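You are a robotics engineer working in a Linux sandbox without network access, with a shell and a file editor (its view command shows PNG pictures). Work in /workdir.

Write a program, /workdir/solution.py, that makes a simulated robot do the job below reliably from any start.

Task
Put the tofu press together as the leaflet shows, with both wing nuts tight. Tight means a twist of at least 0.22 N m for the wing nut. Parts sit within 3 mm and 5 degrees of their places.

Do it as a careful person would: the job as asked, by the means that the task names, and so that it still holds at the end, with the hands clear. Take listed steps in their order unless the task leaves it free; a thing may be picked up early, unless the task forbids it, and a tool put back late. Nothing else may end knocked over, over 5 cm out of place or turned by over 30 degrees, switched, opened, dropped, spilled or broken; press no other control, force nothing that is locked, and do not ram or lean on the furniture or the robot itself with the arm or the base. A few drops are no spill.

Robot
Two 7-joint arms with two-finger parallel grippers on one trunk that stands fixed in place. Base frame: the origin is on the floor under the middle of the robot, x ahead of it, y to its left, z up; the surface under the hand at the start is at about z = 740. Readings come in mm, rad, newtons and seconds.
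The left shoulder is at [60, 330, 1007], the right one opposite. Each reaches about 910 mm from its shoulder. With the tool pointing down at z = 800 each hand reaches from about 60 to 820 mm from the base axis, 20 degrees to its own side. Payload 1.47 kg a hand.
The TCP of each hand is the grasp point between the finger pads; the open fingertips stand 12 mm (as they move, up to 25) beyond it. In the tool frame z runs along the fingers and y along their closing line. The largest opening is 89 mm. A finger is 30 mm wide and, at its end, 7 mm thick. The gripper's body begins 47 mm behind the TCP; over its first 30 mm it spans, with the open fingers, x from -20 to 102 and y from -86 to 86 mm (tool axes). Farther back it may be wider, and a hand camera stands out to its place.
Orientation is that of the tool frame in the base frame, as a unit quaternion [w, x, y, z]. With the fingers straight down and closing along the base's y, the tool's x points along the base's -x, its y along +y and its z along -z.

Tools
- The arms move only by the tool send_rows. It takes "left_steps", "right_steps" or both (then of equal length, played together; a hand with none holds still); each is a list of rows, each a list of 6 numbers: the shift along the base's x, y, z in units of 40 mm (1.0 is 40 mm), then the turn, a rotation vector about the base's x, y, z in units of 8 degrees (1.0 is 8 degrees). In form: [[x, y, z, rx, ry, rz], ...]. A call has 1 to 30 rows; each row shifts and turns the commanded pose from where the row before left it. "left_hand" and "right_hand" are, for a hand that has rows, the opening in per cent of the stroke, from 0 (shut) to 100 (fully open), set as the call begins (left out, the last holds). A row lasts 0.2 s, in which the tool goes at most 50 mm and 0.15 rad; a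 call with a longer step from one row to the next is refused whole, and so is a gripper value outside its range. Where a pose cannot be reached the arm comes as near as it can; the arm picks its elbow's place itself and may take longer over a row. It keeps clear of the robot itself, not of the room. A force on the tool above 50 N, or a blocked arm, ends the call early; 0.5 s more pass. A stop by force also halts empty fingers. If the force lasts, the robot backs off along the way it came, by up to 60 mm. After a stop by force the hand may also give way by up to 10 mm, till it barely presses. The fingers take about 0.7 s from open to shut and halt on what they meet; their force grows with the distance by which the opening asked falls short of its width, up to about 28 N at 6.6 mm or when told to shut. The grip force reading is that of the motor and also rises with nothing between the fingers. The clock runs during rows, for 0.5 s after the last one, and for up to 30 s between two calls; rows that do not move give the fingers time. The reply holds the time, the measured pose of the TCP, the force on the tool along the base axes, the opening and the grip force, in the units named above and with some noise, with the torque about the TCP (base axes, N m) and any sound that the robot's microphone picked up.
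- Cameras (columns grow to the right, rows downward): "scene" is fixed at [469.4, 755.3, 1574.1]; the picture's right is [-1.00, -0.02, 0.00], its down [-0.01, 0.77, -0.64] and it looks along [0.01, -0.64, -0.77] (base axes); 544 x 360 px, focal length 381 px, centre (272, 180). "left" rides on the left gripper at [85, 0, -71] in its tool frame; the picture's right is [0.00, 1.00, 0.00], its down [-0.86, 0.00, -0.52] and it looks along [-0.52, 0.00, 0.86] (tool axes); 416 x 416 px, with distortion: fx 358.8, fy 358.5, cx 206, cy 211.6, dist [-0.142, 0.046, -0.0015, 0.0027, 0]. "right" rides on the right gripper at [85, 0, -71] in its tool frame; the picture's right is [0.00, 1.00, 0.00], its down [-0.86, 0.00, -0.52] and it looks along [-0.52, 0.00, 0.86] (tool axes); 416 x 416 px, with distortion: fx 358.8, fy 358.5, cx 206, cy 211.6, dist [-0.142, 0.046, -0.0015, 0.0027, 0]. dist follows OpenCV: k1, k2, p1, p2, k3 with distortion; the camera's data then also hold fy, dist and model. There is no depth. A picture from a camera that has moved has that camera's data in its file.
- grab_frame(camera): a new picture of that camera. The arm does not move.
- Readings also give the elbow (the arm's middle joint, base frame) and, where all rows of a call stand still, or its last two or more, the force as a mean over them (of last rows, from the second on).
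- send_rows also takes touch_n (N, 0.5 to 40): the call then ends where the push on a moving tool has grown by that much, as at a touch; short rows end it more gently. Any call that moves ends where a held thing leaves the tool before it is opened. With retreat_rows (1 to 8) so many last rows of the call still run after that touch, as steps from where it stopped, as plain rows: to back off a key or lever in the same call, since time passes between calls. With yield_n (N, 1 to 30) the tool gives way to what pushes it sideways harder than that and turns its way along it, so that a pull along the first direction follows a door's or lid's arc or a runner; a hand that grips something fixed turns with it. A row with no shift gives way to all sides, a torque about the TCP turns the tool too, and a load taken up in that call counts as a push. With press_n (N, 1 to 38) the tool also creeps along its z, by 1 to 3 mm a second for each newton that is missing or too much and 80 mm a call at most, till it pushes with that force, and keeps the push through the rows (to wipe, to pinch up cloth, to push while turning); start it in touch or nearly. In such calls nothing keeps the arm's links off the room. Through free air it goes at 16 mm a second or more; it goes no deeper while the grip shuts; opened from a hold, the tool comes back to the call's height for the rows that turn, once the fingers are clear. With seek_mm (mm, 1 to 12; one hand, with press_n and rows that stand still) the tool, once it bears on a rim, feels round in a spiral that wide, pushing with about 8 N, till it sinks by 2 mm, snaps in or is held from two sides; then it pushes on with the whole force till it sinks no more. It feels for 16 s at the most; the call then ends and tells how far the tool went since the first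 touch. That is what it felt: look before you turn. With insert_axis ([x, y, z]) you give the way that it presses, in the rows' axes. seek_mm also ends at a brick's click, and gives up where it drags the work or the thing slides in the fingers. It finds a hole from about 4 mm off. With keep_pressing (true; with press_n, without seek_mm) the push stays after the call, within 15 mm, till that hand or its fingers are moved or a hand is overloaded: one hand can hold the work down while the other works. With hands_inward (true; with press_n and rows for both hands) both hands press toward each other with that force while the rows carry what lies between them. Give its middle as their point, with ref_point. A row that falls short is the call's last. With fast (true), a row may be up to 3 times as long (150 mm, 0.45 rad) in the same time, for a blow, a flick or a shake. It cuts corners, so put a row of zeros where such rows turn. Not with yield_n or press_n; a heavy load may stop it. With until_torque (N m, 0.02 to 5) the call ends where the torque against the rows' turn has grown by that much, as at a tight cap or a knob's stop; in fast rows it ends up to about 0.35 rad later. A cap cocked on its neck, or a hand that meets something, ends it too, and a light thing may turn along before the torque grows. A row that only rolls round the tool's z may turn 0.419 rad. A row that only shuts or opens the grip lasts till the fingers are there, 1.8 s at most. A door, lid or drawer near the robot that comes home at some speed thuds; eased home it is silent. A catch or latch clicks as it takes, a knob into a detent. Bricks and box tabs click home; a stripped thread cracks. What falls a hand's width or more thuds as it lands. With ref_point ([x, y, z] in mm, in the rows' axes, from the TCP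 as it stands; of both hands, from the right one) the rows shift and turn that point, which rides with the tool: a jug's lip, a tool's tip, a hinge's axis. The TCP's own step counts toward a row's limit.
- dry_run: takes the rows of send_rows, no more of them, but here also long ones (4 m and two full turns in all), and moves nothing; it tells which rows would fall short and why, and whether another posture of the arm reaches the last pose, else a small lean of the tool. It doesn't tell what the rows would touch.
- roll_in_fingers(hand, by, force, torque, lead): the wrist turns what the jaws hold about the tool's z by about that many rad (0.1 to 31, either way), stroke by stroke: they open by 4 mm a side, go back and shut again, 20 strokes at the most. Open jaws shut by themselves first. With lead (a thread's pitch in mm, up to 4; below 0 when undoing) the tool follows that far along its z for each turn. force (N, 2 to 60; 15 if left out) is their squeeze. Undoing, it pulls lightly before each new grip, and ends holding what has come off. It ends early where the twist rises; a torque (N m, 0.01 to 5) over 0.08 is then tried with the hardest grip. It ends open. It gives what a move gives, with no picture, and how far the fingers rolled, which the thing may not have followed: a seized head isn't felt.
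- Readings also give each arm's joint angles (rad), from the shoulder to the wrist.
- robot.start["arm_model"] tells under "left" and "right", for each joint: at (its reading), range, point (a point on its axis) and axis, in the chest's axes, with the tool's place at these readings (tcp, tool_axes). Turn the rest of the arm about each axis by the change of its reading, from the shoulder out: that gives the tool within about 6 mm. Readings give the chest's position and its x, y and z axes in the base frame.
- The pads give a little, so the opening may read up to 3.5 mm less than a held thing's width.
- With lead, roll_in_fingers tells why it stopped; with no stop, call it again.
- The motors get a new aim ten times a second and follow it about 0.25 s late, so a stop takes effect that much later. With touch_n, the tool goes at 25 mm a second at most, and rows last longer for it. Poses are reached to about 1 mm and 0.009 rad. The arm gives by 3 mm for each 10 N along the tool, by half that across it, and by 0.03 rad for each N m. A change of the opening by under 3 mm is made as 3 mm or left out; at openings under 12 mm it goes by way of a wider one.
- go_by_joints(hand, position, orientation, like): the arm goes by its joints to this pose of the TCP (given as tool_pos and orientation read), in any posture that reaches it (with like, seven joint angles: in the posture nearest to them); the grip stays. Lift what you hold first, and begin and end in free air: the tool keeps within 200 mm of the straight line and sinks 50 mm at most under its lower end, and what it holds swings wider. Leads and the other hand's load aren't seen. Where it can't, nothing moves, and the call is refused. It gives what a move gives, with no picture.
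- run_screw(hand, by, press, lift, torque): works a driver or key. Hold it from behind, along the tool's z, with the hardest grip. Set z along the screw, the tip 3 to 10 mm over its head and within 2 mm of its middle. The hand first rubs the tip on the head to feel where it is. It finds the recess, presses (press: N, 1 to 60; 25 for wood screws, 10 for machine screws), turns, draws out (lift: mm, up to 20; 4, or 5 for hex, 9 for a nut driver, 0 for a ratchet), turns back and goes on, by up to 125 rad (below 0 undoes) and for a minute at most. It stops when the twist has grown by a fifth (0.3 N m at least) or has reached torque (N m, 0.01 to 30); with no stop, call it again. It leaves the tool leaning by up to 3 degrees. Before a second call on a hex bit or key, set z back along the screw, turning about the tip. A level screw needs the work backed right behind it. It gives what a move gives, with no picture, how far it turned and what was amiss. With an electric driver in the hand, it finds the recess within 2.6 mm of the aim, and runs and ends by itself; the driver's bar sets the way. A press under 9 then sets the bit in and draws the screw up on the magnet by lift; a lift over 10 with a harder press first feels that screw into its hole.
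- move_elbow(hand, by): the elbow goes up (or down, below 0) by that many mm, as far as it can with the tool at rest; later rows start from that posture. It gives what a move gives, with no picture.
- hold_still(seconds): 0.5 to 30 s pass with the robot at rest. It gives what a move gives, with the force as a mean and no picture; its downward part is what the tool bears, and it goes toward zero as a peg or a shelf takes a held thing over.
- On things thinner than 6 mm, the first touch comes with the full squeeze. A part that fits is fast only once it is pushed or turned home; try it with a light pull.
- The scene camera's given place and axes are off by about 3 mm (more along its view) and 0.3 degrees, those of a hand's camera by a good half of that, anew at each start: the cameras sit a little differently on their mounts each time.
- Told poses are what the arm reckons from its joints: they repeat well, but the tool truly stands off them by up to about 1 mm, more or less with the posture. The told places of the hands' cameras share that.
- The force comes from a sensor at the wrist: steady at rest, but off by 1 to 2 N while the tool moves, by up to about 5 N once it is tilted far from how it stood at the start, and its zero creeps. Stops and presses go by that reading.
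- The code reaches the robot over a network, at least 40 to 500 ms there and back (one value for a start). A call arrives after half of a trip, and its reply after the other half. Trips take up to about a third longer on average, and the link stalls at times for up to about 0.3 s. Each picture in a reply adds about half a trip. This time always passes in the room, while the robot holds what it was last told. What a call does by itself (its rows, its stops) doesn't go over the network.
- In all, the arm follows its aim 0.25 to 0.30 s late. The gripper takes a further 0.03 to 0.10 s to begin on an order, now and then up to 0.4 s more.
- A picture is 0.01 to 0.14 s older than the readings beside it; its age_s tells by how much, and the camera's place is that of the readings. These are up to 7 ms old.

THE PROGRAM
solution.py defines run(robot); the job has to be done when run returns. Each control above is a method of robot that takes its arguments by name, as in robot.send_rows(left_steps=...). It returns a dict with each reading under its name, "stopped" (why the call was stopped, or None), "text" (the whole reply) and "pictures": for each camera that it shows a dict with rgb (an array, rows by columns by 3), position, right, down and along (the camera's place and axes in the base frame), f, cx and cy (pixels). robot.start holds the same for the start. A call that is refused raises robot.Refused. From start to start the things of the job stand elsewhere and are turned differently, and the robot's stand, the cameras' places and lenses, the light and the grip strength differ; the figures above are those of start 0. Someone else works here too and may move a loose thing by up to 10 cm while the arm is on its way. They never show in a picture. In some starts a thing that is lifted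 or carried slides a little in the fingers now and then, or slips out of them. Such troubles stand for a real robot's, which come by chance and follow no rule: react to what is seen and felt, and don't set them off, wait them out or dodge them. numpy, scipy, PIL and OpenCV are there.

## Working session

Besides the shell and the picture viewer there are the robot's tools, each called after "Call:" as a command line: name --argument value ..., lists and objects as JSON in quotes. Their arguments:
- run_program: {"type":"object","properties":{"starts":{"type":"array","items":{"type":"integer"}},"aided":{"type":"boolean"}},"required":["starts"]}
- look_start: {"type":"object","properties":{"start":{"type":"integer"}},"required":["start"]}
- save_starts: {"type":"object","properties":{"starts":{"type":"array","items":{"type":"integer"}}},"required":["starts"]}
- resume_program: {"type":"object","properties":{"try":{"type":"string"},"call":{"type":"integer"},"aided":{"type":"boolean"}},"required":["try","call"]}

Start 0 reads:
time: 0.0
left_tool_pos: [399.6, 234.4, 1098.5]
left_orientation: [0.001, -0.001, 1.0, 0.001]
left_ft_force: [0.0, 0.0, 0.0]
left_ft_torque: [0.0, 0.0, 0.0]
left_gripper_width: 88.9
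left_finger_force: 0.1
left_joint angles: [0.623, -0.438, -0.265, 2.07, -0.113, 1.496, -2.751]
left_elbow: [4.1, 386.8, 1294.0]
right_tool_pos: [432.1, -166.9, 1009.0]
right_orientation: [0.001, -0.001, 1.0, 0.001]
right_ft_force: [0.0, 0.0, 0.0]
right_ft_torque: [0.0, 0.0, 0.0]
right_gripper_width: 88.9
right_finger_force: 0.0
right_joint angles: [1.445, -0.407, -0.894, 2.157, -0.328, 1.262, -2.447]
right_elbow: [90.0, -420.1, 1289.0]
chest position: [0.0, -0.1, 1007.0]
chest axes: [[1.0, -0.0002, 0.0], [0.0002, 1.0, 0.0], [0.0, 0.0, 1.0]]
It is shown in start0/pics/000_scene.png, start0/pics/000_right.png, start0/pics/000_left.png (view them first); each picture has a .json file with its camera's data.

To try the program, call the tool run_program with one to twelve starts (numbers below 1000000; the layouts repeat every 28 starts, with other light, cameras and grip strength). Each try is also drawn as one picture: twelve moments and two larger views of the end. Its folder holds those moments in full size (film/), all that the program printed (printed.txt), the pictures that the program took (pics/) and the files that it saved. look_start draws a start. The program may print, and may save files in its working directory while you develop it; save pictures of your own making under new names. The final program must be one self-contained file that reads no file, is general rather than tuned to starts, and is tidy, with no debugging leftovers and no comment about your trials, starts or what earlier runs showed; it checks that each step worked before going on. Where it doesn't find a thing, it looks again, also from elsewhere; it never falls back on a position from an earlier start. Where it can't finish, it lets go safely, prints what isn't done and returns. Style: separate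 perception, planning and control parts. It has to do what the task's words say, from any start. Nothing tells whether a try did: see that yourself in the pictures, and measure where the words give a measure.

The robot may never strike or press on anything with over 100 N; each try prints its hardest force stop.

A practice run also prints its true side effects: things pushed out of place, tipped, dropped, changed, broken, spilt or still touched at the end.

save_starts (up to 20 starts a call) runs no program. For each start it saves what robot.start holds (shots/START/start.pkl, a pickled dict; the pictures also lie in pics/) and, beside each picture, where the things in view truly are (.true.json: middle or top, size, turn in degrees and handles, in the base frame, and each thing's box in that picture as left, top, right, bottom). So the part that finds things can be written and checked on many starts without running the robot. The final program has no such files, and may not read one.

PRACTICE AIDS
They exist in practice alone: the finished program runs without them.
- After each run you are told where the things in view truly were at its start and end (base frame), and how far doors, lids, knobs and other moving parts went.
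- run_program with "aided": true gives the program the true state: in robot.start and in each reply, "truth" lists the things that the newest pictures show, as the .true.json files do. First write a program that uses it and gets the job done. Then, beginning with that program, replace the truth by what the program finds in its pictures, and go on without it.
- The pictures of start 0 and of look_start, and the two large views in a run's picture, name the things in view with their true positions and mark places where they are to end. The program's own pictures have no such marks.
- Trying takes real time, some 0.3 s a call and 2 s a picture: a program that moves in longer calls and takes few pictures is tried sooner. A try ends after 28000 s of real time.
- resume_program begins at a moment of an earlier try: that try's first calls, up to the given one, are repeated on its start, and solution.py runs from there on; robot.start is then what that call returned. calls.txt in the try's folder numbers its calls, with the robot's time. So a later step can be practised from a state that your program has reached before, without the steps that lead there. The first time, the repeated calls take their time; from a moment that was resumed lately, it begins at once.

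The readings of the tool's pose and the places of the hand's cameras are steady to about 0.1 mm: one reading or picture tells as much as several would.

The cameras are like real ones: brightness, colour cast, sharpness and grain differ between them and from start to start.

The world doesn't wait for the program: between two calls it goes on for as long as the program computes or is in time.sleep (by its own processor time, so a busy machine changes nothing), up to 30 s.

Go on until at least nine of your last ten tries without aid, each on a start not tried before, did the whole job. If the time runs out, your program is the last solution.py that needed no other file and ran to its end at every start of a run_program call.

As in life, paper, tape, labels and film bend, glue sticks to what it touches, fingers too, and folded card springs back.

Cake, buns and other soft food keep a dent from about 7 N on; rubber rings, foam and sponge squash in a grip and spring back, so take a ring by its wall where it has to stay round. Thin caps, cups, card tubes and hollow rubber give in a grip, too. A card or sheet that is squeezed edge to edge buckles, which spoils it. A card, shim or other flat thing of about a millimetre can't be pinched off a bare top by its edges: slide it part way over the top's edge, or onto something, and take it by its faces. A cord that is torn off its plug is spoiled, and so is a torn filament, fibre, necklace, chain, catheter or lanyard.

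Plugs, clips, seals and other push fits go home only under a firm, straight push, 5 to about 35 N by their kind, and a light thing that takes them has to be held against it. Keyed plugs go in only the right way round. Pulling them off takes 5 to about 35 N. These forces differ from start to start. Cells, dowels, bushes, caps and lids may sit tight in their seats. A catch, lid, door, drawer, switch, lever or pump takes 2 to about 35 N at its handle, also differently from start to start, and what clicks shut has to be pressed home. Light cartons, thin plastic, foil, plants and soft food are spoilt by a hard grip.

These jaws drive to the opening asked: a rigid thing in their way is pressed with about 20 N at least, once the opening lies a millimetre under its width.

```bash
cd /workdir; ls -laR . | head -50; cat start0/pics/*.json; nproc; free -g; python3 -V
```

```text
.:
total 16
drwxr-xr-x  4 agent agent 4096 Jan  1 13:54 .
drwxr-xr-x 22 root  root  4096 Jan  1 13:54 ..
drwxr-xr-x  2 agent agent 4096 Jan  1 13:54 pics
drwxr-xr-x  3 agent agent 4096 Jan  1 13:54 start0

./pics:
total 8
drwxr-xr-x 2 agent agent 4096 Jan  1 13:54 .
drwxr-xr-x 4 agent agent 4096 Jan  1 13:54 ..

./start0:
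total 12
drwxr-xr-x 3 agent agent 4096 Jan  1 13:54 .
drwxr-xr-x 4 agent agent 4096 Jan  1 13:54 ..
drwxr-xr-x 2 agent agent 4096 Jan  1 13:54 pics

./start0/pics:
total 760
drwxr-xr-x 2 agent agent   4096 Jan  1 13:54 .
drwxr-xr-x 3 agent agent   4096 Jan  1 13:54 ..
-rw-r--r-- 1 agent agent    268 Jan  1  1970 000_left.json
-rw-r--r-- 1 agent agent 225216 Jan  1  1970 000_left.png
-rw-r--r-- 1 agent agent    271 Jan  1  1970 000_right.json
-rw-r--r-- 1 agent agent 248193 Jan  1  1970 000_right.png
-rw-r--r-- 1 agent agent    197 Jan  1  1970 000_scene.json
-rw-r--r-- 1 agent agent 279286 Jan  1  1970 000_scene.png
{"position": [315.4, 233.9, 1169.0], "right": [-0.0042, 1.0, 0.0018], "down": [0.855, 0.0026, 0.5186], "along": [0.5186, 0.0037, -0.855], "f": 358.8, "cx": 206.0, "cy": 211.6, "fy": 358.5, "dist": [-0.142, 0.046, -0.0015, 0.0027, 0], "model": "radial", "age_s": 0.025}{"position": [347.0, -166.0, 1079.8], "right": [-0.0031, 1.0, 0.0019], "down": [0.8552, 0.0017, 0.5183], "along": [0.5183, 0.0033, -0.8552], "f": 358.8, "cx": 206.0, "cy": 211.6, "fy": 358.5, "dist": [-0.142, 0.046, -0.0015, 0.0027, 0], "model": "radial", "age_s": 0.035}{"position": [469.4, 755.3, 1574.1], "right": [-0.9999, -0.0151, 0.0], "down": [-0.0117, 0.7694, -0.6386], "along": [0.0097, -0.6385, -0.7695], "f": 380.7, "cx": 272.0, "cy": 180.0, "age_s": 0.037}2
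               total        used        free      shared  buff/cache   available
Mem:               3           0           3           0           0           3
Swap:              0           0           0
Python 3.13.15
```

View /workdir/start0/pics/000_scene.png

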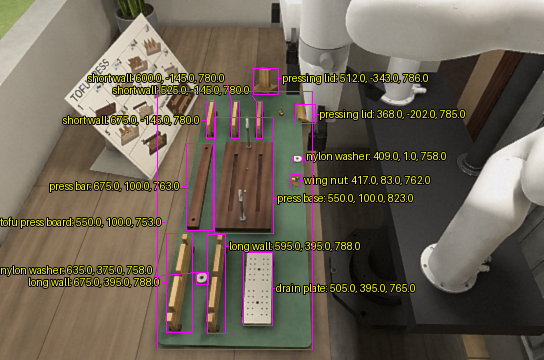

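View /workdir/start0/pics/000_right.png

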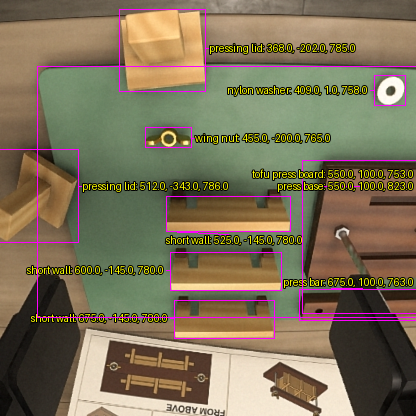

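View /workdir/start0/pics/000_left.png

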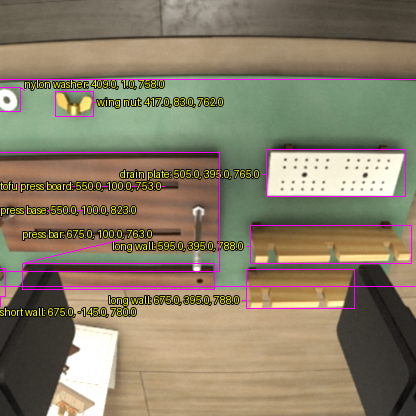

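Call:
save_starts --starts '[0,1,2,3,4,5,6,7,8,9,10,11,12,13]'

```text
shots/0: start.pkl, pics/000_scene.true.json, pics/000_right.true.json, pics/000_left.true.json
shots/1: start.pkl, pics/000_scene.true.json, pics/000_right.true.json, pics/000_left.true.json
shots/2: start.pkl, pics/000_scene.true.json, pics/000_right.true.json, pics/000_left.true.json
shots/3: start.pkl, pics/000_scene.true.json, pics/000_right.true.json, pics/000_left.true.json
shots/4: start.pkl, pics/000_scene.true.json, pics/000_right.true.json, pics/000_left.true.json
shots/5: start.pkl, pics/000_scene.true.json, pics/000_right.true.json, pics/000_left.true.json
shots/6: start.pkl, pics/000_scene.true.json, pics/000_right.true.json, pics/000_left.true.json
shots/7: start.pkl, pics/000_scene.true.json, pics/000_right.true.json, pics/000_left.true.json
shots/8: start.pkl, pics/000_scene.true.json, pics/000_right.true.json, pics/000_left.true.json
shots/9: start.pkl, pics/000_scene.true.json, pics/000_right.true.json, pics/000_left.true.json
shots/10: start.pkl, pics/000_scene.true.json, pics/000_right.true.json, pics/000_left.true.json
shots/11: start.pkl, pics/000_scene.true.json, pics/000_right.true.json, pics/000_left.true.json
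shots/12: start.pkl, pics/000_scene.true.json, pics/000_right.true.json, pics/000_left.true.json
shots/13: start.pkl, pics/000_scene.true.json, pics/000_right.true.json, pics/000_left.true.json
```

Call:
look_start --start 1

```text
time: 0.0
left_tool_pos: [429.8, 316.8, 1036.7]
left_orientation: [0.0, 0.0, 1.0, 0.0]
left_ft_force: [0.0, 0.0, 0.0]
left_ft_torque: [0.0, 0.0, 0.0]
left_gripper_width: 88.8
left_finger_force: 0.1
left_joint angles: [-0.99, -0.585, 0.803, 2.187, 0.414, 1.401, 2.789]
left_elbow: [19.0, 199.0, 1271.1]
right_tool_pos: [380.0, -94.8, 1063.6]
right_orientation: [0.0, 0.0, 1.0, 0.0]
right_ft_force: [0.0, 0.0, 0.0]
right_ft_torque: [0.0, 0.0, 0.0]
right_gripper_width: 88.8
right_finger_force: 0.1
right_joint angles: [0.798, -0.281, -0.141, 2.051, -0.04, 1.37, -2.471]
right_elbow: [42.9, -358.0, 1303.0]
chest position: [0.2, -0.0, 1006.9]
chest axes: [[1.0, -0.0002, 0.0], [0.0002, 1.0, 0.0], [0.0, 0.0, 1.0]]
pictures: runs/002_start1/pics/000_scene.png, runs/002_start1/pics/000_right.png, runs/002_start1/pics/000_left.png
```

```bash
cd /workdir; ls -R shots/0 runs; cat shots/0/pics/000_scene.true.json; echo; python3 -c "
import pickle
s=pickle.load(open('shots/0/start.pkl','rb'))
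for k,v in s.items():
    if k=='pictures':
        for c,p in v.items(): print(c,{a:(b if a!='rgb' else b.shape) for a,b in p.items()})
    else: print(k,v)
"
```

```text
runs:
002_start1

runs/002_start1:
pics

runs/002_start1/pics:
000_left.json
000_left.png
000_right.json
000_right.png
000_scene.json
000_scene.png

shots/0:
pics
start.pkl

shots/0/pics:
000_left.json
000_left.png
000_left.true.json
000_right.json
000_right.png
000_right.true.json
000_scene.json
000_scene.png
000_scene.true.json
{"time_s": 0.0, "things": [{"name": "drain plate", "centre": [505.0, 395.0, 765.0], "size": [166.0, 58.0, 8.0], "yaw": -90.0, "tilt": 0, "foot_top_z": [761.0, 769.0], "box": [243, 252, 272, 325]}, {"name": "long wall", "centre": [595.0, 395.0, 788.0], "size": [200.0, 10.0, 68.0], "yaw": -90.0, "tilt": 0, "foot_top_z": [754.0, 822.0], "box": [207, 234, 225, 333]}, {"name": "long wall", "centre": [675.0, 395.0, 788.0], "size": [200.0, 10.0, 68.0], "yaw": -90.0, "tilt": 0, "foot_top_z": [754.0, 822.0], "box": [166, 233, 192, 332]}, {"name": "short wall", "centre": [525.0, -145.0, 780.0], "size": [114.0, 10.0, 52.0], "yaw": -90.0, "tilt": 0, "foot_top_z": [754.0, 806.0], "box": [256, 101, 262, 138]}, {"name": "short wall", "centre": [600.0, -145.0, 780.0], "size": [114.0, 10.0, 52.0], "yaw": -90.0, "tilt": 0, "foot_top_z": [754.0, 806.0], "box": [231, 101, 239, 138]}, {"name": "short wall", "centre": [675.0, -145.0, 780.0], "size": [114.0, 10.0, 52.0], "yaw": -90.0, "tilt": 0, "foot_top_z": [754.0, 806.0], "box": [206, 101, 215, 138]}, {"name": "pressing lid", "centre": [368.0, -202.0, 785.0], "size": [66.0, 58.0, 74.0], "yaw": 95.0, "tilt": 21, "foot_top_z": [739.0, 831.0], "box": [295, 104, 315, 123]}, {"name": "pressing lid", "centre": [512.0, -343.0, 786.0], "size": [66.0, 58.0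, 74.0], "yaw": 153.0, "tilt": 15, "foot_top_z": [739.0, 832.0], "box": [253, 68, 278, 94]}, {"name": "press bar", "centre": [675.0, 100.0, 763.0], "size": [290.0, 30.0, 18.0], "yaw": -90.0, "tilt": 0, "foot_top_z": [754.0, 772.0], "box": [186, 143, 213, 230]}, {"name": "nylon washer", "centre": [635.0, 375.0, 758.0], "size": [25.0, 25.0, 8.0], "yaw": 38.0, "tilt": 0, "foot_top_z": [754.0, 762.0], "box": [196, 272, 208, 284]}, {"name": "nylon washer", "centre": [409.0, 1.0, 758.0], "size": [25.0, 25.0, 8.0], "yaw": 132.0, "tilt": 0, "foot_top_z": [754.0, 762.0], "box": [293, 155, 302, 163]}, {"name": "wing nut", "centre": [417.0, 83.0, 762.0], "size": [42.0, 16.0, 22.0], "yaw": -99.0, "tilt": 90, "foot_top_z": [754.0, 770.0], "box": [291, 174, 300, 187]}, {"name": "wing nut", "centre": [455.0, -200.0, 765.0], "size": [42.0, 16.0, 22.0], "yaw": -90.0, "tilt": 0, "foot_top_z": [754.0, 776.0]}, {"name": "press base", "centre": [550.0, 100.0, 823.0], "size": [300.0, 140.0, 139.0], "yaw": -90.0, "tilt": 0, "foot_top_z": [754.0, 893.0], "box": [214, 117, 273, 233]}, {"name": "tofu press board", "centre": [550.0, 100.0, 753.0], "size": [840.0, 320.0, 26.0], "yaw": -90.0, "tilt": 0, "foot_top_z": [740.0, 766.0], "box": [157, 91, 312, 349]}]}
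stopped None
text time: 0.0
left_tool_pos: [399.6, 234.4, 1098.5]
left_orientation: [0.001, -0.001, 1.0, 0.001]
left_ft_force: [0.0, 0.0, 0.0]
left_ft_torque: [0.0, 0.0, 0.0]
left_gripper_width: 88.9
left_finger_force: 0.1
left_joint angles: [0.623, -0.438, -0.265, 2.07, -0.113, 1.496, -2.751]
left_elbow: [4.1, 386.8, 1294.0]
right_tool_pos: [432.1, -166.9, 1009.0]
right_orientation: [0.001, -0.001, 1.0, 0.001]
right_ft_force: [0.0, 0.0, 0.0]
right_ft_torque: [0.0, 0.0, 0.0]
right_gripper_width: 88.9
right_finger_force: 0.0
right_joint angles: [1.445, -0.407, -0.894, 2.157, -0.328, 1.262, -2.447]
right_elbow: [90.0, -420.1, 1289.0]
chest position: [0.0, -0.1, 1007.0]
chest axes: [[1.0, -0.0002, 0.0], [0.0002, 1.0, 0.0], [0.0, 0.0, 1.0]]
time 0.0
left_tool_pos [399.6, 234.4, 1098.5]
left_orientation [0.001, -0.001, 1.0, 0.001]
left_ft_force [0.0, 0.0, 0.0]
left_ft_torque [0.0, 0.0, 0.0]
left_gripper_width 88.9
left_finger_force 0.1
left_joint angles [0.623, -0.438, -0.265, 2.07, -0.113, 1.496, -2.751]
left_elbow [4.1, 386.8, 1294.0]
right_tool_pos [432.1, -166.9, 1009.0]
right_orientation [0.001, -0.001, 1.0, 0.001]
right_ft_force [0.0, 0.0, 0.0]
right_ft_torque [0.0, 0.0, 0.0]
right_gripper_width 88.9
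right_finger_force 0.0
right_joint angles [1.445, -0.407, -0.894, 2.157, -0.328, 1.262, -2.447]
right_elbow [90.0, -420.1, 1289.0]
chest position [0.0, -0.1, 1007.0]
chest axes [[1.0, -0.0002, 0.0], [0.0002, 1.0, 0.0], [0.0, 0.0, 1.0]]
scene {'position': array([ 469.4,  755.3, 1574.1]), 'right': array([-0.9999, -0.0151,  0.    ]), 'down': array([-0.0117,  0.7694, -0.6386]), 'along': array([ 0.0097, -0.6385, -0.7695]), 'f': 380.7, 'cx': 272.0, 'cy': 180.0, 'age_s': 0.037, 'rgb': (360, 544, 3)}
right {'position': array([ 347. , -166. , 1079.8]), 'right': array([-0.0031,  1.    ,  0.0019]), 'down': array([0.8552, 0.0017, 0.5183]), 'along': array([ 0.5183,  0.0033, -0.8552]), 'f': 358.8, 'cx': 206.0, 'cy': 211.6, 'fy': 358.5, 'dist': array([-0.142 ,  0.046 , -0.0015,  0.0027,  0.    ]), 'model': 'radial', 'age_s': 0.035, 'rgb': (416, 416, 3)}
left {'position': array([ 315.4,  233.9, 1169. ]), 'right': array([-0.0042,  1.    ,  0.0018]), 'down': array([0.855 , 0.0026, 0.5186]), 'along': array([ 0.5186,  0.0037, -0.855 ]), 'f': 358.8, 'cx': 206.0, 'cy': 211.6, 'fy': 358.5, 'dist': array([-0.142 ,  0.046 , -0.0015,  0.0027,  0.    ]), 'model': 'radial', 'age_s': 0.025, 'rgb': (416, 416, 3)}
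arm_model {'left': {'at': [0.62256, -0.43825, -0.26599, 2.07014, -0.1138, 1.49575, -2.75012], 'range': [[-3.05433, 3.05433], [-2.02458, 2.05949], [-3.05433, 3.05433], [-0.05236, 3.15905], [-3.05433, 3.05433], [-1.65806, 3.10669], [-3.05433, 3.05433]], 'point': [[60.0, 330.0, 0.0], [60.0, 330.0, 0.0], [-41.0, 402.5, 265.3], [4.3, 387.0, 286.8], [328.9, 263.3, 338.2], [328.9, 263.3, 338.2], [399.4, 234.5, 241.3]], 'axis': [[0.0, 0.0, -1.0], [0.5832, 0.8124, 0.0], [0.3447, -0.2474, -0.9055], [0.3693, 0.9226, -0.1115], [-0.9227, 0.3783, 0.0742], [0.3794, 0.9252, 0.0017], [-0.0014, -0.0013, 1.0]], 'slides': [False, False, False, False, False, False, False], 'tcp': [399.6, 234.7, 91.5], 'tool_axes': [[-1.0, -0.0023, -0.0014], [-0.0023, 1.0, 0.0013], [0.0014, 0.0013, -1.0]]}, 'right': {'at': [1.44461, -0.40666, -0.89326, 2.15723, -0.32882, 1.26222, -2.44713], 'range': [[-3.05433, 3.05433], [-2.02458, 2.05949], [-3.05433, 3.05433], [-0.05236, 3.15905], [-3.05433, 3.05433], [-1.65806, 3.10669], [-3.05433, 3.05433]], 'point': [[60.0, -330.0, 0.0], [60.0, -330.0, 0.0], [45.4, -445.0, 269.1], [89.8, -420.1, 282.1], [373.4, -215.8, 248.7], [373.4, -215.8, 248.7], [431.9, -166.9, 151.8]], 'axis': [[0.0, 0.0, 1.0], [-0.992, 0.1259, 0.0], [-0.0498, -0.3923, 0.9185], [-0.5318, 0.7888, 0.3081], [0.7317, 0.6112, -0.3018], [-0.6411, 0.7675, 0.0002], [0.0013, 0.0014, -1.0]], 'slides': [False, False, False, False, False, False, False], 'tcp': [432.1, -166.7, 2.0], 'tool_axes': [[-1.0, -0.0014, -0.0013], [-0.0014, 1.0, 0.0014], [0.0013, 0.0014, -1.0]]}}
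```

View /workdir/runs/002_start1/pics/000_scene.png

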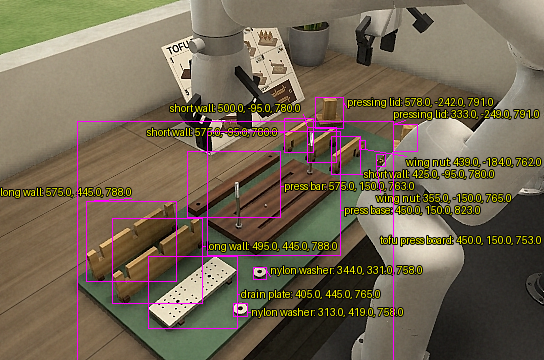

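```bash
cd /workdir; mkdir -p tmp; cat > tools_m.py <<'E'
import pickle, json, numpy as np, cv2, glob, sys
def load(i): return pickle.load(open(f'shots/{i}/start.pkl','rb'))
def truth(i):
    T={}
    for c in ['scene','left','right']:
        for t in json.load(open(f'shots/{i}/pics/000_{c}.true.json'))['things']:
            T[(t['name'],tuple(t['centre']))]=t
    return list(T.values())
E
python3 -c "
from tools_m import *
ims=[load(i)['pictures']['scene']['rgb'] for i in range(12)]
m=np.vstack([np.hstack(ims[i:i+3]) for i in range(0,12,3)])
cv2.imwrite('tmp/m.png',m[:,:,::-1])
for i in range(14):
    print('---',i, load(i)['pictures']['scene']['position'])
    for t in truth(i): print('  ',t['name'],t['centre'],t['yaw'],t['tilt'],t['foot_top_z'])
"
```

```text
--- 0 [ 469.4  755.3 1574.1]
   drain plate [505.0, 395.0, 765.0] -90.0 0 [761.0, 769.0]
   long wall [595.0, 395.0, 788.0] -90.0 0 [754.0, 822.0]
   long wall [675.0, 395.0, 788.0] -90.0 0 [754.0, 822.0]
   short wall [525.0, -145.0, 780.0] -90.0 0 [754.0, 806.0]
   short wall [600.0, -145.0, 780.0] -90.0 0 [754.0, 806.0]
   short wall [675.0, -145.0, 780.0] -90.0 0 [754.0, 806.0]
   pressing lid [368.0, -202.0, 785.0] 95.0 21 [739.0, 831.0]
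   pressing lid [512.0, -343.0, 786.0] 153.0 15 [739.0, 832.0]
   press bar [675.0, 100.0, 763.0] -90.0 0 [754.0, 772.0]
   nylon washer [635.0, 375.0, 758.0] 38.0 0 [754.0, 762.0]
   nylon washer [409.0, 1.0, 758.0] 132.0 0 [754.0, 762.0]
   wing nut [417.0, 83.0, 762.0] -99.0 90 [754.0, 770.0]
   wing nut [455.0, -200.0, 765.0] -90.0 0 [754.0, 776.0]
   press base [550.0, 100.0, 823.0] -90.0 0 [754.0, 893.0]
   tofu press board [550.0, 100.0, 753.0] -90.0 0 [740.0, 766.0]
--- 1 [ -92.6  807.3 1462.6]
   drain plate [405.0, 445.0, 765.0] -90.0 0 [761.0, 769.0]
   long wall [495.0, 445.0, 788.0] -90.0 0 [754.0, 822.0]
   long wall [575.0, 445.0, 788.0] -90.0 0 [754.0, 822.0]
   short wall [425.0, -95.0, 780.0] -90.0 0 [754.0, 806.0]
   short wall [500.0, -95.0, 780.0] -90.0 0 [754.0, 806.0]
   short wall [575.0, -95.0, 780.0] -90.0 0 [754.0, 806.0]
   pressing lid [333.0, -249.0, 791.0] -150.0 0 [754.0, 828.0]
   pressing lid [578.0, -242.0, 791.0] 50.0 0 [754.0, 828.0]
   press bar [575.0, 150.0, 763.0] -90.0 0 [754.0, 772.0]
   nylon washer [313.0, 419.0, 758.0] -109.0 0 [754.0, 762.0]
   nylon washer [344.0, 331.0, 758.0] 9.0 0 [754.0, 762.0]
   wing nut [439.0, -184.0, 762.0] 166.0 90 [754.0, 770.0]
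   wing nut [355.0, -150.0, 765.0] -90.0 0 [754.0, 776.0]
   press base [450.0, 150.0, 823.0] -90.0 0 [754.0, 893.0]
   tofu press board [450.0, 150.0, 753.0] -90.0 0 [740.0, 766.0]
--- 2 [ 338.6 -779.  1533. ]
   drain plate [605.0, 295.0, 765.0] -90.0 0 [761.0, 769.0]
   long wall [695.0, 295.0, 788.0] -90.0 0 [754.0, 822.0]
   long wall [775.0, 295.0, 788.0] -90.0 0 [754.0, 822.0]
   short wall [625.0, -245.0, 780.0] -90.0 0 [754.0, 806.0]
   short wall [700.0, -245.0, 780.0] -90.0 0 [754.0, 806.0]
   short wall [775.0, -245.0, 780.0] -90.0 0 [754.0, 806.0]
   pressing lid [494.0, -231.0, 791.0] -115.0 0 [754.0, 828.0]
   pressing lid [758.0, -394.0, 791.0] -105.0 0 [754.0, 828.0]
   press bar [775.0, 0.0, 763.0] -90.0 0 [754.0, 772.0]
   nylon washer [530.0, 246.0, 758.0] 78.0 0 [754.0, 762.0]
   nylon washer [455.0, 145.0, 744.0] 20.0 0 [740.0, 748.0]
   wing nut [474.0, 7.0, 750.0] -154.0 85 [733.0, 767.0]
   wing nut [555.0, -300.0, 765.0] -90.0 0 [754.0, 776.0]
   press base [650.0, 0.0, 823.0] -90.0 0 [754.0, 893.0]
   tofu press board [650.0, 0.0, 753.0] -90.0 0 [740.0, 766.0]
--- 3 [ 239.2  637.1 1511.5]
   drain plate [505.0, 245.0, 765.0] -90.0 0 [761.0, 769.0]
   long wall [595.0, 245.0, 788.0] -90.0 0 [754.0, 822.0]
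   long wall [675.0, 245.0, 788.0] -90.0 0 [754.0, 822.0]
   short wall [525.0, -295.0, 780.0] -90.0 0 [754.0, 806.0]
   short wall [600.0, -295.0, 780.0] -90.0 0 [754.0, 806.0]
   short wall [675.0, -295.0, 780.0] -90.0 0 [754.0, 806.0]
   pressing lid [473.0, -444.0, 791.0] -11.0 0 [754.0, 828.0]
   pressing lid [687.0, -440.0, 791.0] 103.0 0 [754.0, 828.0]
   press bar [675.0, -50.0, 763.0] -90.0 0 [754.0, 772.0]
   nylon washer [397.0, -60.0, 758.0] 174.0 0 [754.0, 762.0]
   nylon washer [411.0, 124.0, 758.0] 34.0 0 [754.0, 762.0]
   wing nut [596.0, -417.0, 762.0] 45.0 90 [754.0, 770.0]
   wing nut [455.0, -350.0, 765.0] -90.0 0 [754.0, 776.0]
   press base [550.0, -50.0, 823.0] -90.0 0 [754.0, 893.0]
   tofu press board [550.0, -50.0, 753.0] -90.0 0 [740.0, 766.0]
--- 4 [ 192.8  671.4 1492.6]
   drain plate [555.0, 295.0, 765.0] -90.0 0 [761.0, 769.0]
   long wall [645.0, 295.0, 788.0] -90.0 0 [754.0, 822.0]
   long wall [725.0, 295.0, 788.0] -90.0 0 [754.0, 822.0]
   short wall [575.0, -245.0, 780.0] -90.0 0 [754.0, 806.0]
   short wall [650.0, -245.0, 780.0] -90.0 0 [754.0, 806.0]
   short wall [725.0, -245.0, 780.0] -90.0 0 [754.0, 806.0]
   pressing lid [537.0, -399.0, 791.0] 123.0 0 [754.0, 828.0]
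   pressing lid [747.0, -381.0, 791.0] -109.0 0 [754.0, 828.0]
   press bar [725.0, 0.0, 763.0] -90.0 0 [754.0, 772.0]
   nylon washer [497.0, -105.0, 758.0] -23.0 0 [754.0, 762.0]
   nylon washer [431.0, 271.0, 752.0] -88.0 90 [735.0, 768.0]
   wing nut [486.0, -235.0, 762.0] -56.0 90 [754.0, 770.0]
   wing nut [505.0, -300.0, 765.0] -90.0 0 [754.0, 776.0]
   press base [600.0, 0.0, 823.0] -90.0 0 [754.0, 893.0]
   tofu press board [600.0, 0.0, 753.0] -90.0 0 [740.0, 766.0]
--- 5 [ 376.4 -561.3 1596.9]
   drain plate [555.0, 445.0, 765.0] -90.0 0 [761.0, 769.0]
   long wall [645.0, 445.0, 788.0] -90.0 0 [754.0, 822.0]
   long wall [725.0, 445.0, 788.0] -90.0 0 [754.0, 822.0]
   short wall [575.0, -95.0, 780.0] -90.0 0 [754.0, 806.0]
   short wall [650.0, -95.0, 780.0] -90.0 0 [754.0, 806.0]
   short wall [725.0, -95.0, 780.0] -90.0 0 [754.0, 806.0]
   pressing lid [582.0, -260.0, 791.0] 152.0 0 [754.0, 828.0]
   pressing lid [476.0, -245.0, 791.0] 11.0 0 [754.0, 828.0]
   press bar [725.0, 150.0, 763.0] -90.0 0 [754.0, 772.0]
   nylon washer [414.0, 194.0, 744.0] 137.0 0 [740.0, 748.0]
   nylon washer [463.0, -14.0, 758.0] -86.0 0 [754.0, 762.0]
   wing nut [442.0, 90.0, 762.0] -6.0 90 [754.0, 770.0]
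   wing nut [505.0, -150.0, 765.0] -90.0 0 [754.0, 776.0]
   press base [600.0, 150.0, 823.0] -90.0 0 [754.0, 893.0]
   tofu press board [600.0, 150.0, 753.0] -90.0 0 [740.0, 766.0]
--- 6 [ 170.9   78.5 1897.6]
   drain plate [455.0, 345.0, 765.0] -90.0 0 [761.0, 769.0]
   long wall [545.0, 345.0, 788.0] -90.0 0 [754.0, 822.0]
   long wall [625.0, 345.0, 788.0] -90.0 0 [754.0, 822.0]
   short wall [475.0, -195.0, 780.0] -90.0 0 [754.0, 806.0]
   short wall [550.0, -195.0, 780.0] -90.0 0 [754.0, 806.0]
   short wall [625.0, -195.0, 780.0] -90.0 0 [754.0, 806.0]
   pressing lid [363.0, -72.0, 791.0] -123.0 0 [754.0, 828.0]
   pressing lid [627.0, -324.0, 791.0] -101.0 0 [754.0, 828.0]
   press bar [674.0, 173.0, 758.0] 85.0 20 [740.0, 777.0]
   nylon washer [327.0, 91.0, 744.0] -138.0 0 [740.0, 748.0]
   nylon washer [362.0, -297.0, 758.0] -73.0 0 [754.0, 762.0]
   wing nut [443.0, -352.0, 762.0] 64.0 90 [754.0, 770.0]
   wing nut [405.0, -250.0, 765.0] -90.0 0 [754.0, 776.0]
   press base [500.0, 50.0, 823.0] -90.0 0 [754.0, 893.0]
   tofu press board [500.0, 50.0, 753.0] -90.0 0 [740.0, 766.0]
   tofu press leaflet [823.0, -226.0, 873.0] -87.0 0 [740.0, 1005.0]
--- 7 [ 266.6  707.9 1469.7]
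   drain plate [455.0, 245.0, 765.0] -90.0 0 [761.0, 769.0]
   long wall [545.0, 245.0, 788.0] -90.0 0 [754.0, 822.0]
   long wall [625.0, 245.0, 788.0] -90.0 0 [754.0, 822.0]
   short wall [475.0, -295.0, 780.0] -90.0 0 [754.0, 806.0]
   short wall [550.0, -295.0, 780.0] -90.0 0 [754.0, 806.0]
   short wall [625.0, -295.0, 780.0] -90.0 0 [754.0, 806.0]
   pressing lid [421.0, -273.0, 791.0] -96.0 0 [754.0, 828.0]
   pressing lid [390.0, -454.0, 791.0] 151.0 0 [754.0, 828.0]
   press bar [625.0, -50.0, 763.0] -90.0 0 [754.0, 772.0]
   nylon washer [328.0, -248.0, 752.0] 99.0 90 [735.0, 768.0]
   nylon washer [667.0, -262.0, 752.0] -34.0 52 [736.0, 767.0]
   wing nut [322.0, -44.0, 747.0] -118.0 119 [735.0, 759.0]
   wing nut [405.0, -350.0, 765.0] -90.0 0 [754.0, 776.0]
   press base [500.0, -50.0, 823.0] -90.0 0 [754.0, 893.0]
   tofu press board [500.0, -50.0, 753.0] -90.0 0 [740.0, 766.0]
--- 8 [  -5.3  210.4 2201. ]
   drain plate [405.0, 345.0, 765.0] -90.0 0 [761.0, 769.0]
   long wall [495.0, 345.0, 788.0] -90.0 0 [754.0, 822.0]
   long wall [575.0, 345.0, 788.0] -90.0 0 [754.0, 822.0]
   short wall [425.0, -195.0, 780.0] -90.0 0 [754.0, 806.0]
   short wall [500.0, -195.0, 780.0] -90.0 0 [754.0, 806.0]
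   short wall [575.0, -195.0, 780.0] -90.0 0 [754.0, 806.0]
   pressing lid [449.0, -359.0, 791.0] 73.0 0 [754.0, 828.0]
   pressing lid [601.0, -312.0, 791.0] -175.0 0 [754.0, 828.0]
   press bar [575.0, 50.0, 763.0] -90.0 0 [754.0, 772.0]
   nylon washer [299.0, 177.0, 758.0] -159.0 0 [754.0, 762.0]
   nylon washer [272.0, 237.0, 744.0] -135.0 0 [740.0, 748.0]
   wing nut [320.0, -14.0, 762.0] -112.0 90 [754.0, 770.0]
   wing nut [355.0, -250.0, 765.0] -90.0 0 [754.0, 776.0]
   press base [450.0, 50.0, 823.0] -90.0 0 [754.0, 893.0]
   tofu press board [450.0, 50.0, 753.0] -90.0 0 [740.0, 766.0]
   tofu press leaflet [767.0, -234.0, 873.0] -88.0 0 [740.0, 1005.0]
--- 9 [ -34.    14.8 1492.7]
   drain plate [405.0, 445.0, 765.0] -90.0 0 [761.0, 769.0]
   long wall [495.0, 445.0, 788.0] -90.0 0 [754.0, 822.0]
   long wall [575.0, 445.0, 788.0] -90.0 0 [754.0, 822.0]
   short wall [425.0, -95.0, 780.0] -90.0 0 [754.0, 806.0]
   short wall [500.0, -95.0, 780.0] -90.0 0 [754.0, 806.0]
   short wall [575.0, -95.0, 780.0] -90.0 0 [754.0, 806.0]
   pressing lid [524.0, -235.0, 791.0] 127.0 0 [754.0, 828.0]
   pressing lid [350.0, -227.0, 791.0] -150.0 0 [754.0, 828.0]
   press bar [575.0, 150.0, 763.0] -90.0 0 [754.0, 772.0]
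   nylon washer [270.0, -29.0, 744.0] 112.0 180 [740.0, 748.0]
   nylon washer [282.0, 187.0, 751.0] 32.0 49 [736.0, 766.0]
   wing nut [343.0, 62.0, 762.0] 165.0 90 [754.0, 770.0]
   wing nut [355.0, -150.0, 765.0] -90.0 0 [754.0, 776.0]
   press base [450.0, 150.0, 823.0] -90.0 0 [754.0, 893.0]
   tofu press board [450.0, 150.0, 753.0] -90.0 0 [740.0, 766.0]
   tofu press leaflet [791.0, -122.0, 873.0] -72.0 0 [740.0, 1005.0]
--- 10 [  -8.9  641.9 1993.2]
   drain plate [555.0, 395.0, 765.0] -90.0 0 [761.0, 769.0]
   long wall [645.0, 395.0, 788.0] -90.0 0 [754.0, 822.0]
   long wall [725.0, 395.0, 788.0] -90.0 0 [754.0, 822.0]
   short wall [575.0, -145.0, 780.0] -90.0 0 [754.0, 806.0]
   short wall [650.0, -145.0, 780.0] -90.0 0 [754.0, 806.0]
   short wall [725.0, -145.0, 780.0] -90.0 0 [754.0, 806.0]
   pressing lid [548.0, -285.0, 791.0] 107.0 0 [754.0, 828.0]
   pressing lid [694.0, -345.0, 785.0] 6.0 24 [739.0, 830.0]
   press bar [725.0, 100.0, 763.0] -90.0 0 [754.0, 772.0]
   nylon washer [485.0, 432.0, 758.0] 106.0 0 [754.0, 762.0]
   nylon washer [531.0, -102.0, 758.0] 133.0 0 [754.0, 762.0]
   wing nut [428.0, -112.0, 750.0] -63.0 142 [736.0, 763.0]
   wing nut [505.0, -200.0, 765.0] -90.0 0 [754.0, 776.0]
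   press base [600.0, 100.0, 823.0] -90.0 0 [754.0, 893.0]
   tofu press board [600.0, 100.0, 753.0] -90.0 0 [740.0, 766.0]
--- 11 [ 175.5 -567.4 1724.6]
   drain plate [505.0, 245.0, 765.0] -90.0 0 [761.0, 769.0]
   long wall [595.0, 245.0, 788.0] -90.0 0 [754.0, 822.0]
   long wall [675.0, 245.0, 788.0] -90.0 0 [754.0, 822.0]
   short wall [525.0, -295.0, 780.0] -90.0 0 [754.0, 806.0]
   short wall [600.0, -295.0, 780.0] -90.0 0 [754.0, 806.0]
   short wall [675.0, -295.0, 780.0] -90.0 0 [754.0, 806.0]
   pressing lid [442.0, -445.0, 791.0] -108.0 0 [754.0, 828.0]
   pressing lid [592.0, -492.0, 786.0] -172.0 19 [739.0, 832.0]
   press bar [675.0, -50.0, 763.0] -90.0 0 [754.0, 772.0]
   nylon washer [378.0, 215.0, 752.0] -105.0 90 [735.0, 768.0]
   nylon washer [398.0, -306.0, 758.0] 104.0 0 [754.0, 762.0]
   wing nut [392.0, -174.0, 762.0] 9.0 90 [754.0, 770.0]
   wing nut [455.0, -350.0, 765.0] -90.0 0 [754.0, 776.0]
   press base [550.0, -50.0, 823.0] -90.0 0 [754.0, 893.0]
   tofu press board [550.0, -50.0, 753.0] -90.0 0 [740.0, 766.0]
--- 12 [ 271.1 -516.2 1728.9]
   drain plate [505.0, 395.0, 765.0] -90.0 0 [761.0, 769.0]
   long wall [595.0, 395.0, 788.0] -90.0 0 [754.0, 822.0]
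   long wall [675.0, 395.0, 788.0] -90.0 0 [754.0, 822.0]
   short wall [525.0, -145.0, 780.0] -90.0 0 [754.0, 806.0]
   short wall [600.0, -145.0, 780.0] -90.0 0 [754.0, 806.0]
   short wall [675.0, -145.0, 780.0] -90.0 0 [754.0, 806.0]
   pressing lid [396.0, -30.0, 791.0] -144.0 0 [754.0, 828.0]
   pressing lid [405.0, -134.0, 791.0] 0.0 0 [754.0, 828.0]
   press bar [675.0, 100.0, 763.0] -90.0 0 [754.0, 772.0]
   nylon washer [422.0, 282.0, 758.0] -8.0 0 [754.0, 762.0]
   nylon washer [391.0, 89.0, 758.0] -36.0 0 [754.0, 762.0]
   wing nut [439.0, 59.0, 762.0] 110.0 90 [754.0, 770.0]
   wing nut [455.0, -200.0, 765.0] -90.0 0 [754.0, 776.0]
   press base [550.0, 100.0, 823.0] -90.0 0 [754.0, 893.0]
   tofu press board [550.0, 100.0, 753.0] -90.0 0 [740.0, 766.0]
--- 13 [ 382.   744.  1500.7]
   drain plate [505.0, 345.0, 765.0] -90.0 0 [761.0, 769.0]
   long wall [595.0, 345.0, 788.0] -90.0 0 [754.0, 822.0]
   long wall [675.0, 345.0, 788.0] -90.0 0 [754.0, 822.0]
   short wall [525.0, -195.0, 780.0] -90.0 0 [754.0, 806.0]
   short wall [600.0, -195.0, 780.0] -90.0 0 [754.0, 806.0]
   short wall [675.0, -195.0, 780.0] -90.0 0 [754.0, 806.0]
   pressing lid [531.0, -302.0, 791.0] -95.0 0 [754.0, 828.0]
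   pressing lid [664.0, -354.0, 791.0] 119.0 0 [754.0, 828.0]
   press bar [668.0, 32.0, 763.0] -84.0 0 [754.0, 772.0]
   nylon washer [401.0, -71.0, 758.0] -126.0 0 [754.0, 762.0]
   nylon washer [427.0, 177.0, 758.0] -98.0 0 [754.0, 762.0]
   wing nut [382.0, -145.0, 751.0] 45.0 70 [731.0, 771.0]
   wing nut [455.0, -250.0, 765.0] -90.0 0 [754.0, 776.0]
   press base [550.0, 50.0, 823.0] -90.0 0 [754.0, 893.0]
   tofu press board [550.0, 50.0, 753.0] -90.0 0 [740.0, 766.0]
```

View /workdir/tmp/m.png

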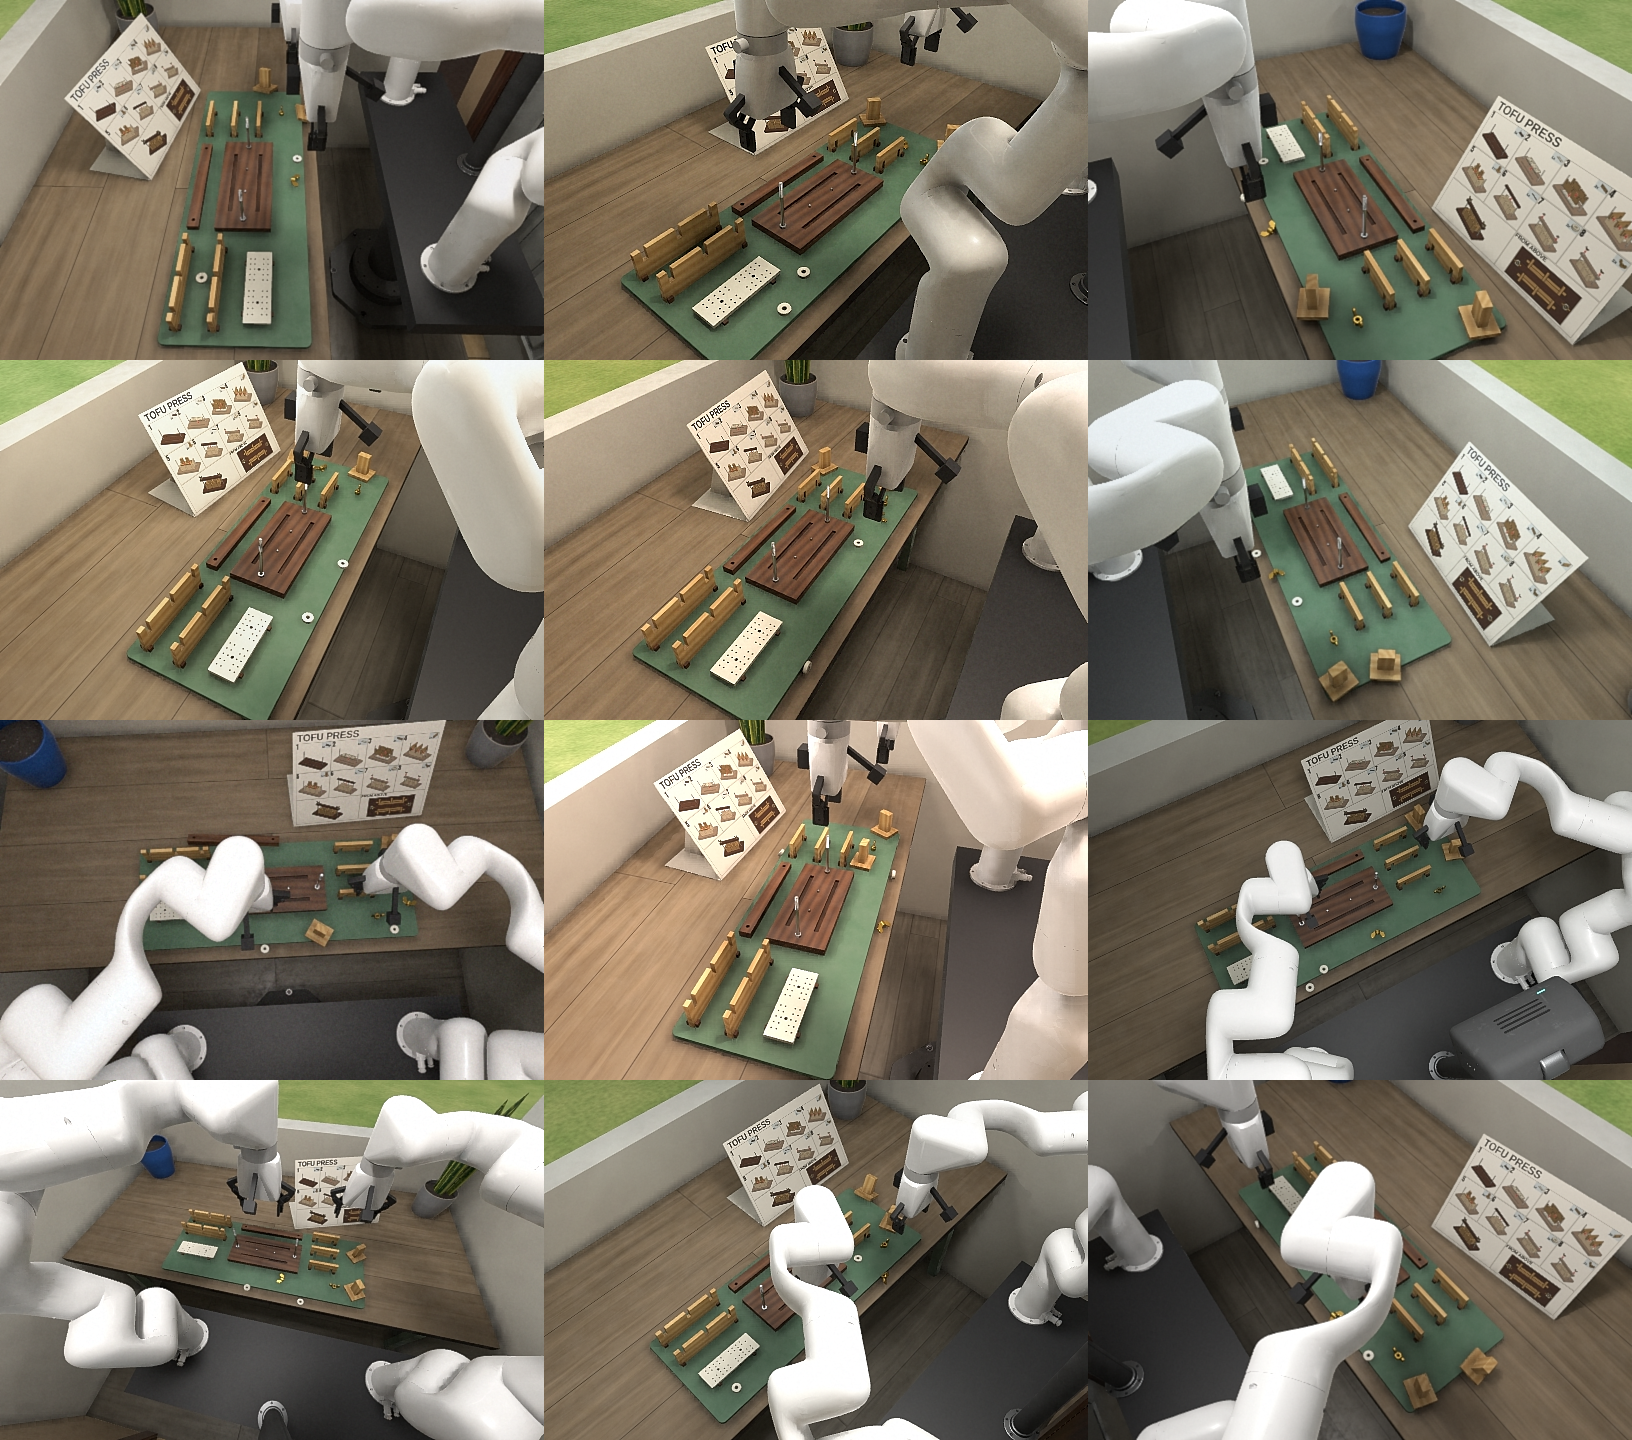

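Call:
save_starts --starts '[14,15,16,17,18,19,20,21,22,23,24,25,26,27]'

```text
shots/14: start.pkl, pics/000_scene.true.json, pics/000_right.true.json, pics/000_left.true.json
shots/15: start.pkl, pics/000_scene.true.json, pics/000_right.true.json, pics/000_left.true.json
shots/16: start.pkl, pics/000_scene.true.json, pics/000_right.true.json, pics/000_left.true.json
shots/17: start.pkl, pics/000_scene.true.json, pics/000_right.true.json, pics/000_left.true.json
shots/18: start.pkl, pics/000_scene.true.json, pics/000_right.true.json, pics/000_left.true.json
shots/19: start.pkl, pics/000_scene.true.json, pics/000_right.true.json, pics/000_left.true.json
shots/20: start.pkl, pics/000_scene.true.json, pics/000_right.true.json, pics/000_left.true.json
shots/21: start.pkl, pics/000_scene.true.json, pics/000_right.true.json, pics/000_left.true.json
shots/22: start.pkl, pics/000_scene.true.json, pics/000_right.true.json, pics/000_left.true.json
shots/23: start.pkl, pics/000_scene.true.json, pics/000_right.true.json, pics/000_left.true.json
shots/24: start.pkl, pics/000_scene.true.json, pics/000_right.true.json, pics/000_left.true.json
shots/25: start.pkl, pics/000_scene.true.json, pics/000_right.true.json, pics/000_left.true.json
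shots/26: start.pkl, pics/000_scene.true.json, pics/000_right.true.json, pics/000_left.true.json
shots/27: start.pkl, pics/000_scene.true.json, pics/000_right.true.json, pics/000_left.true.json
```

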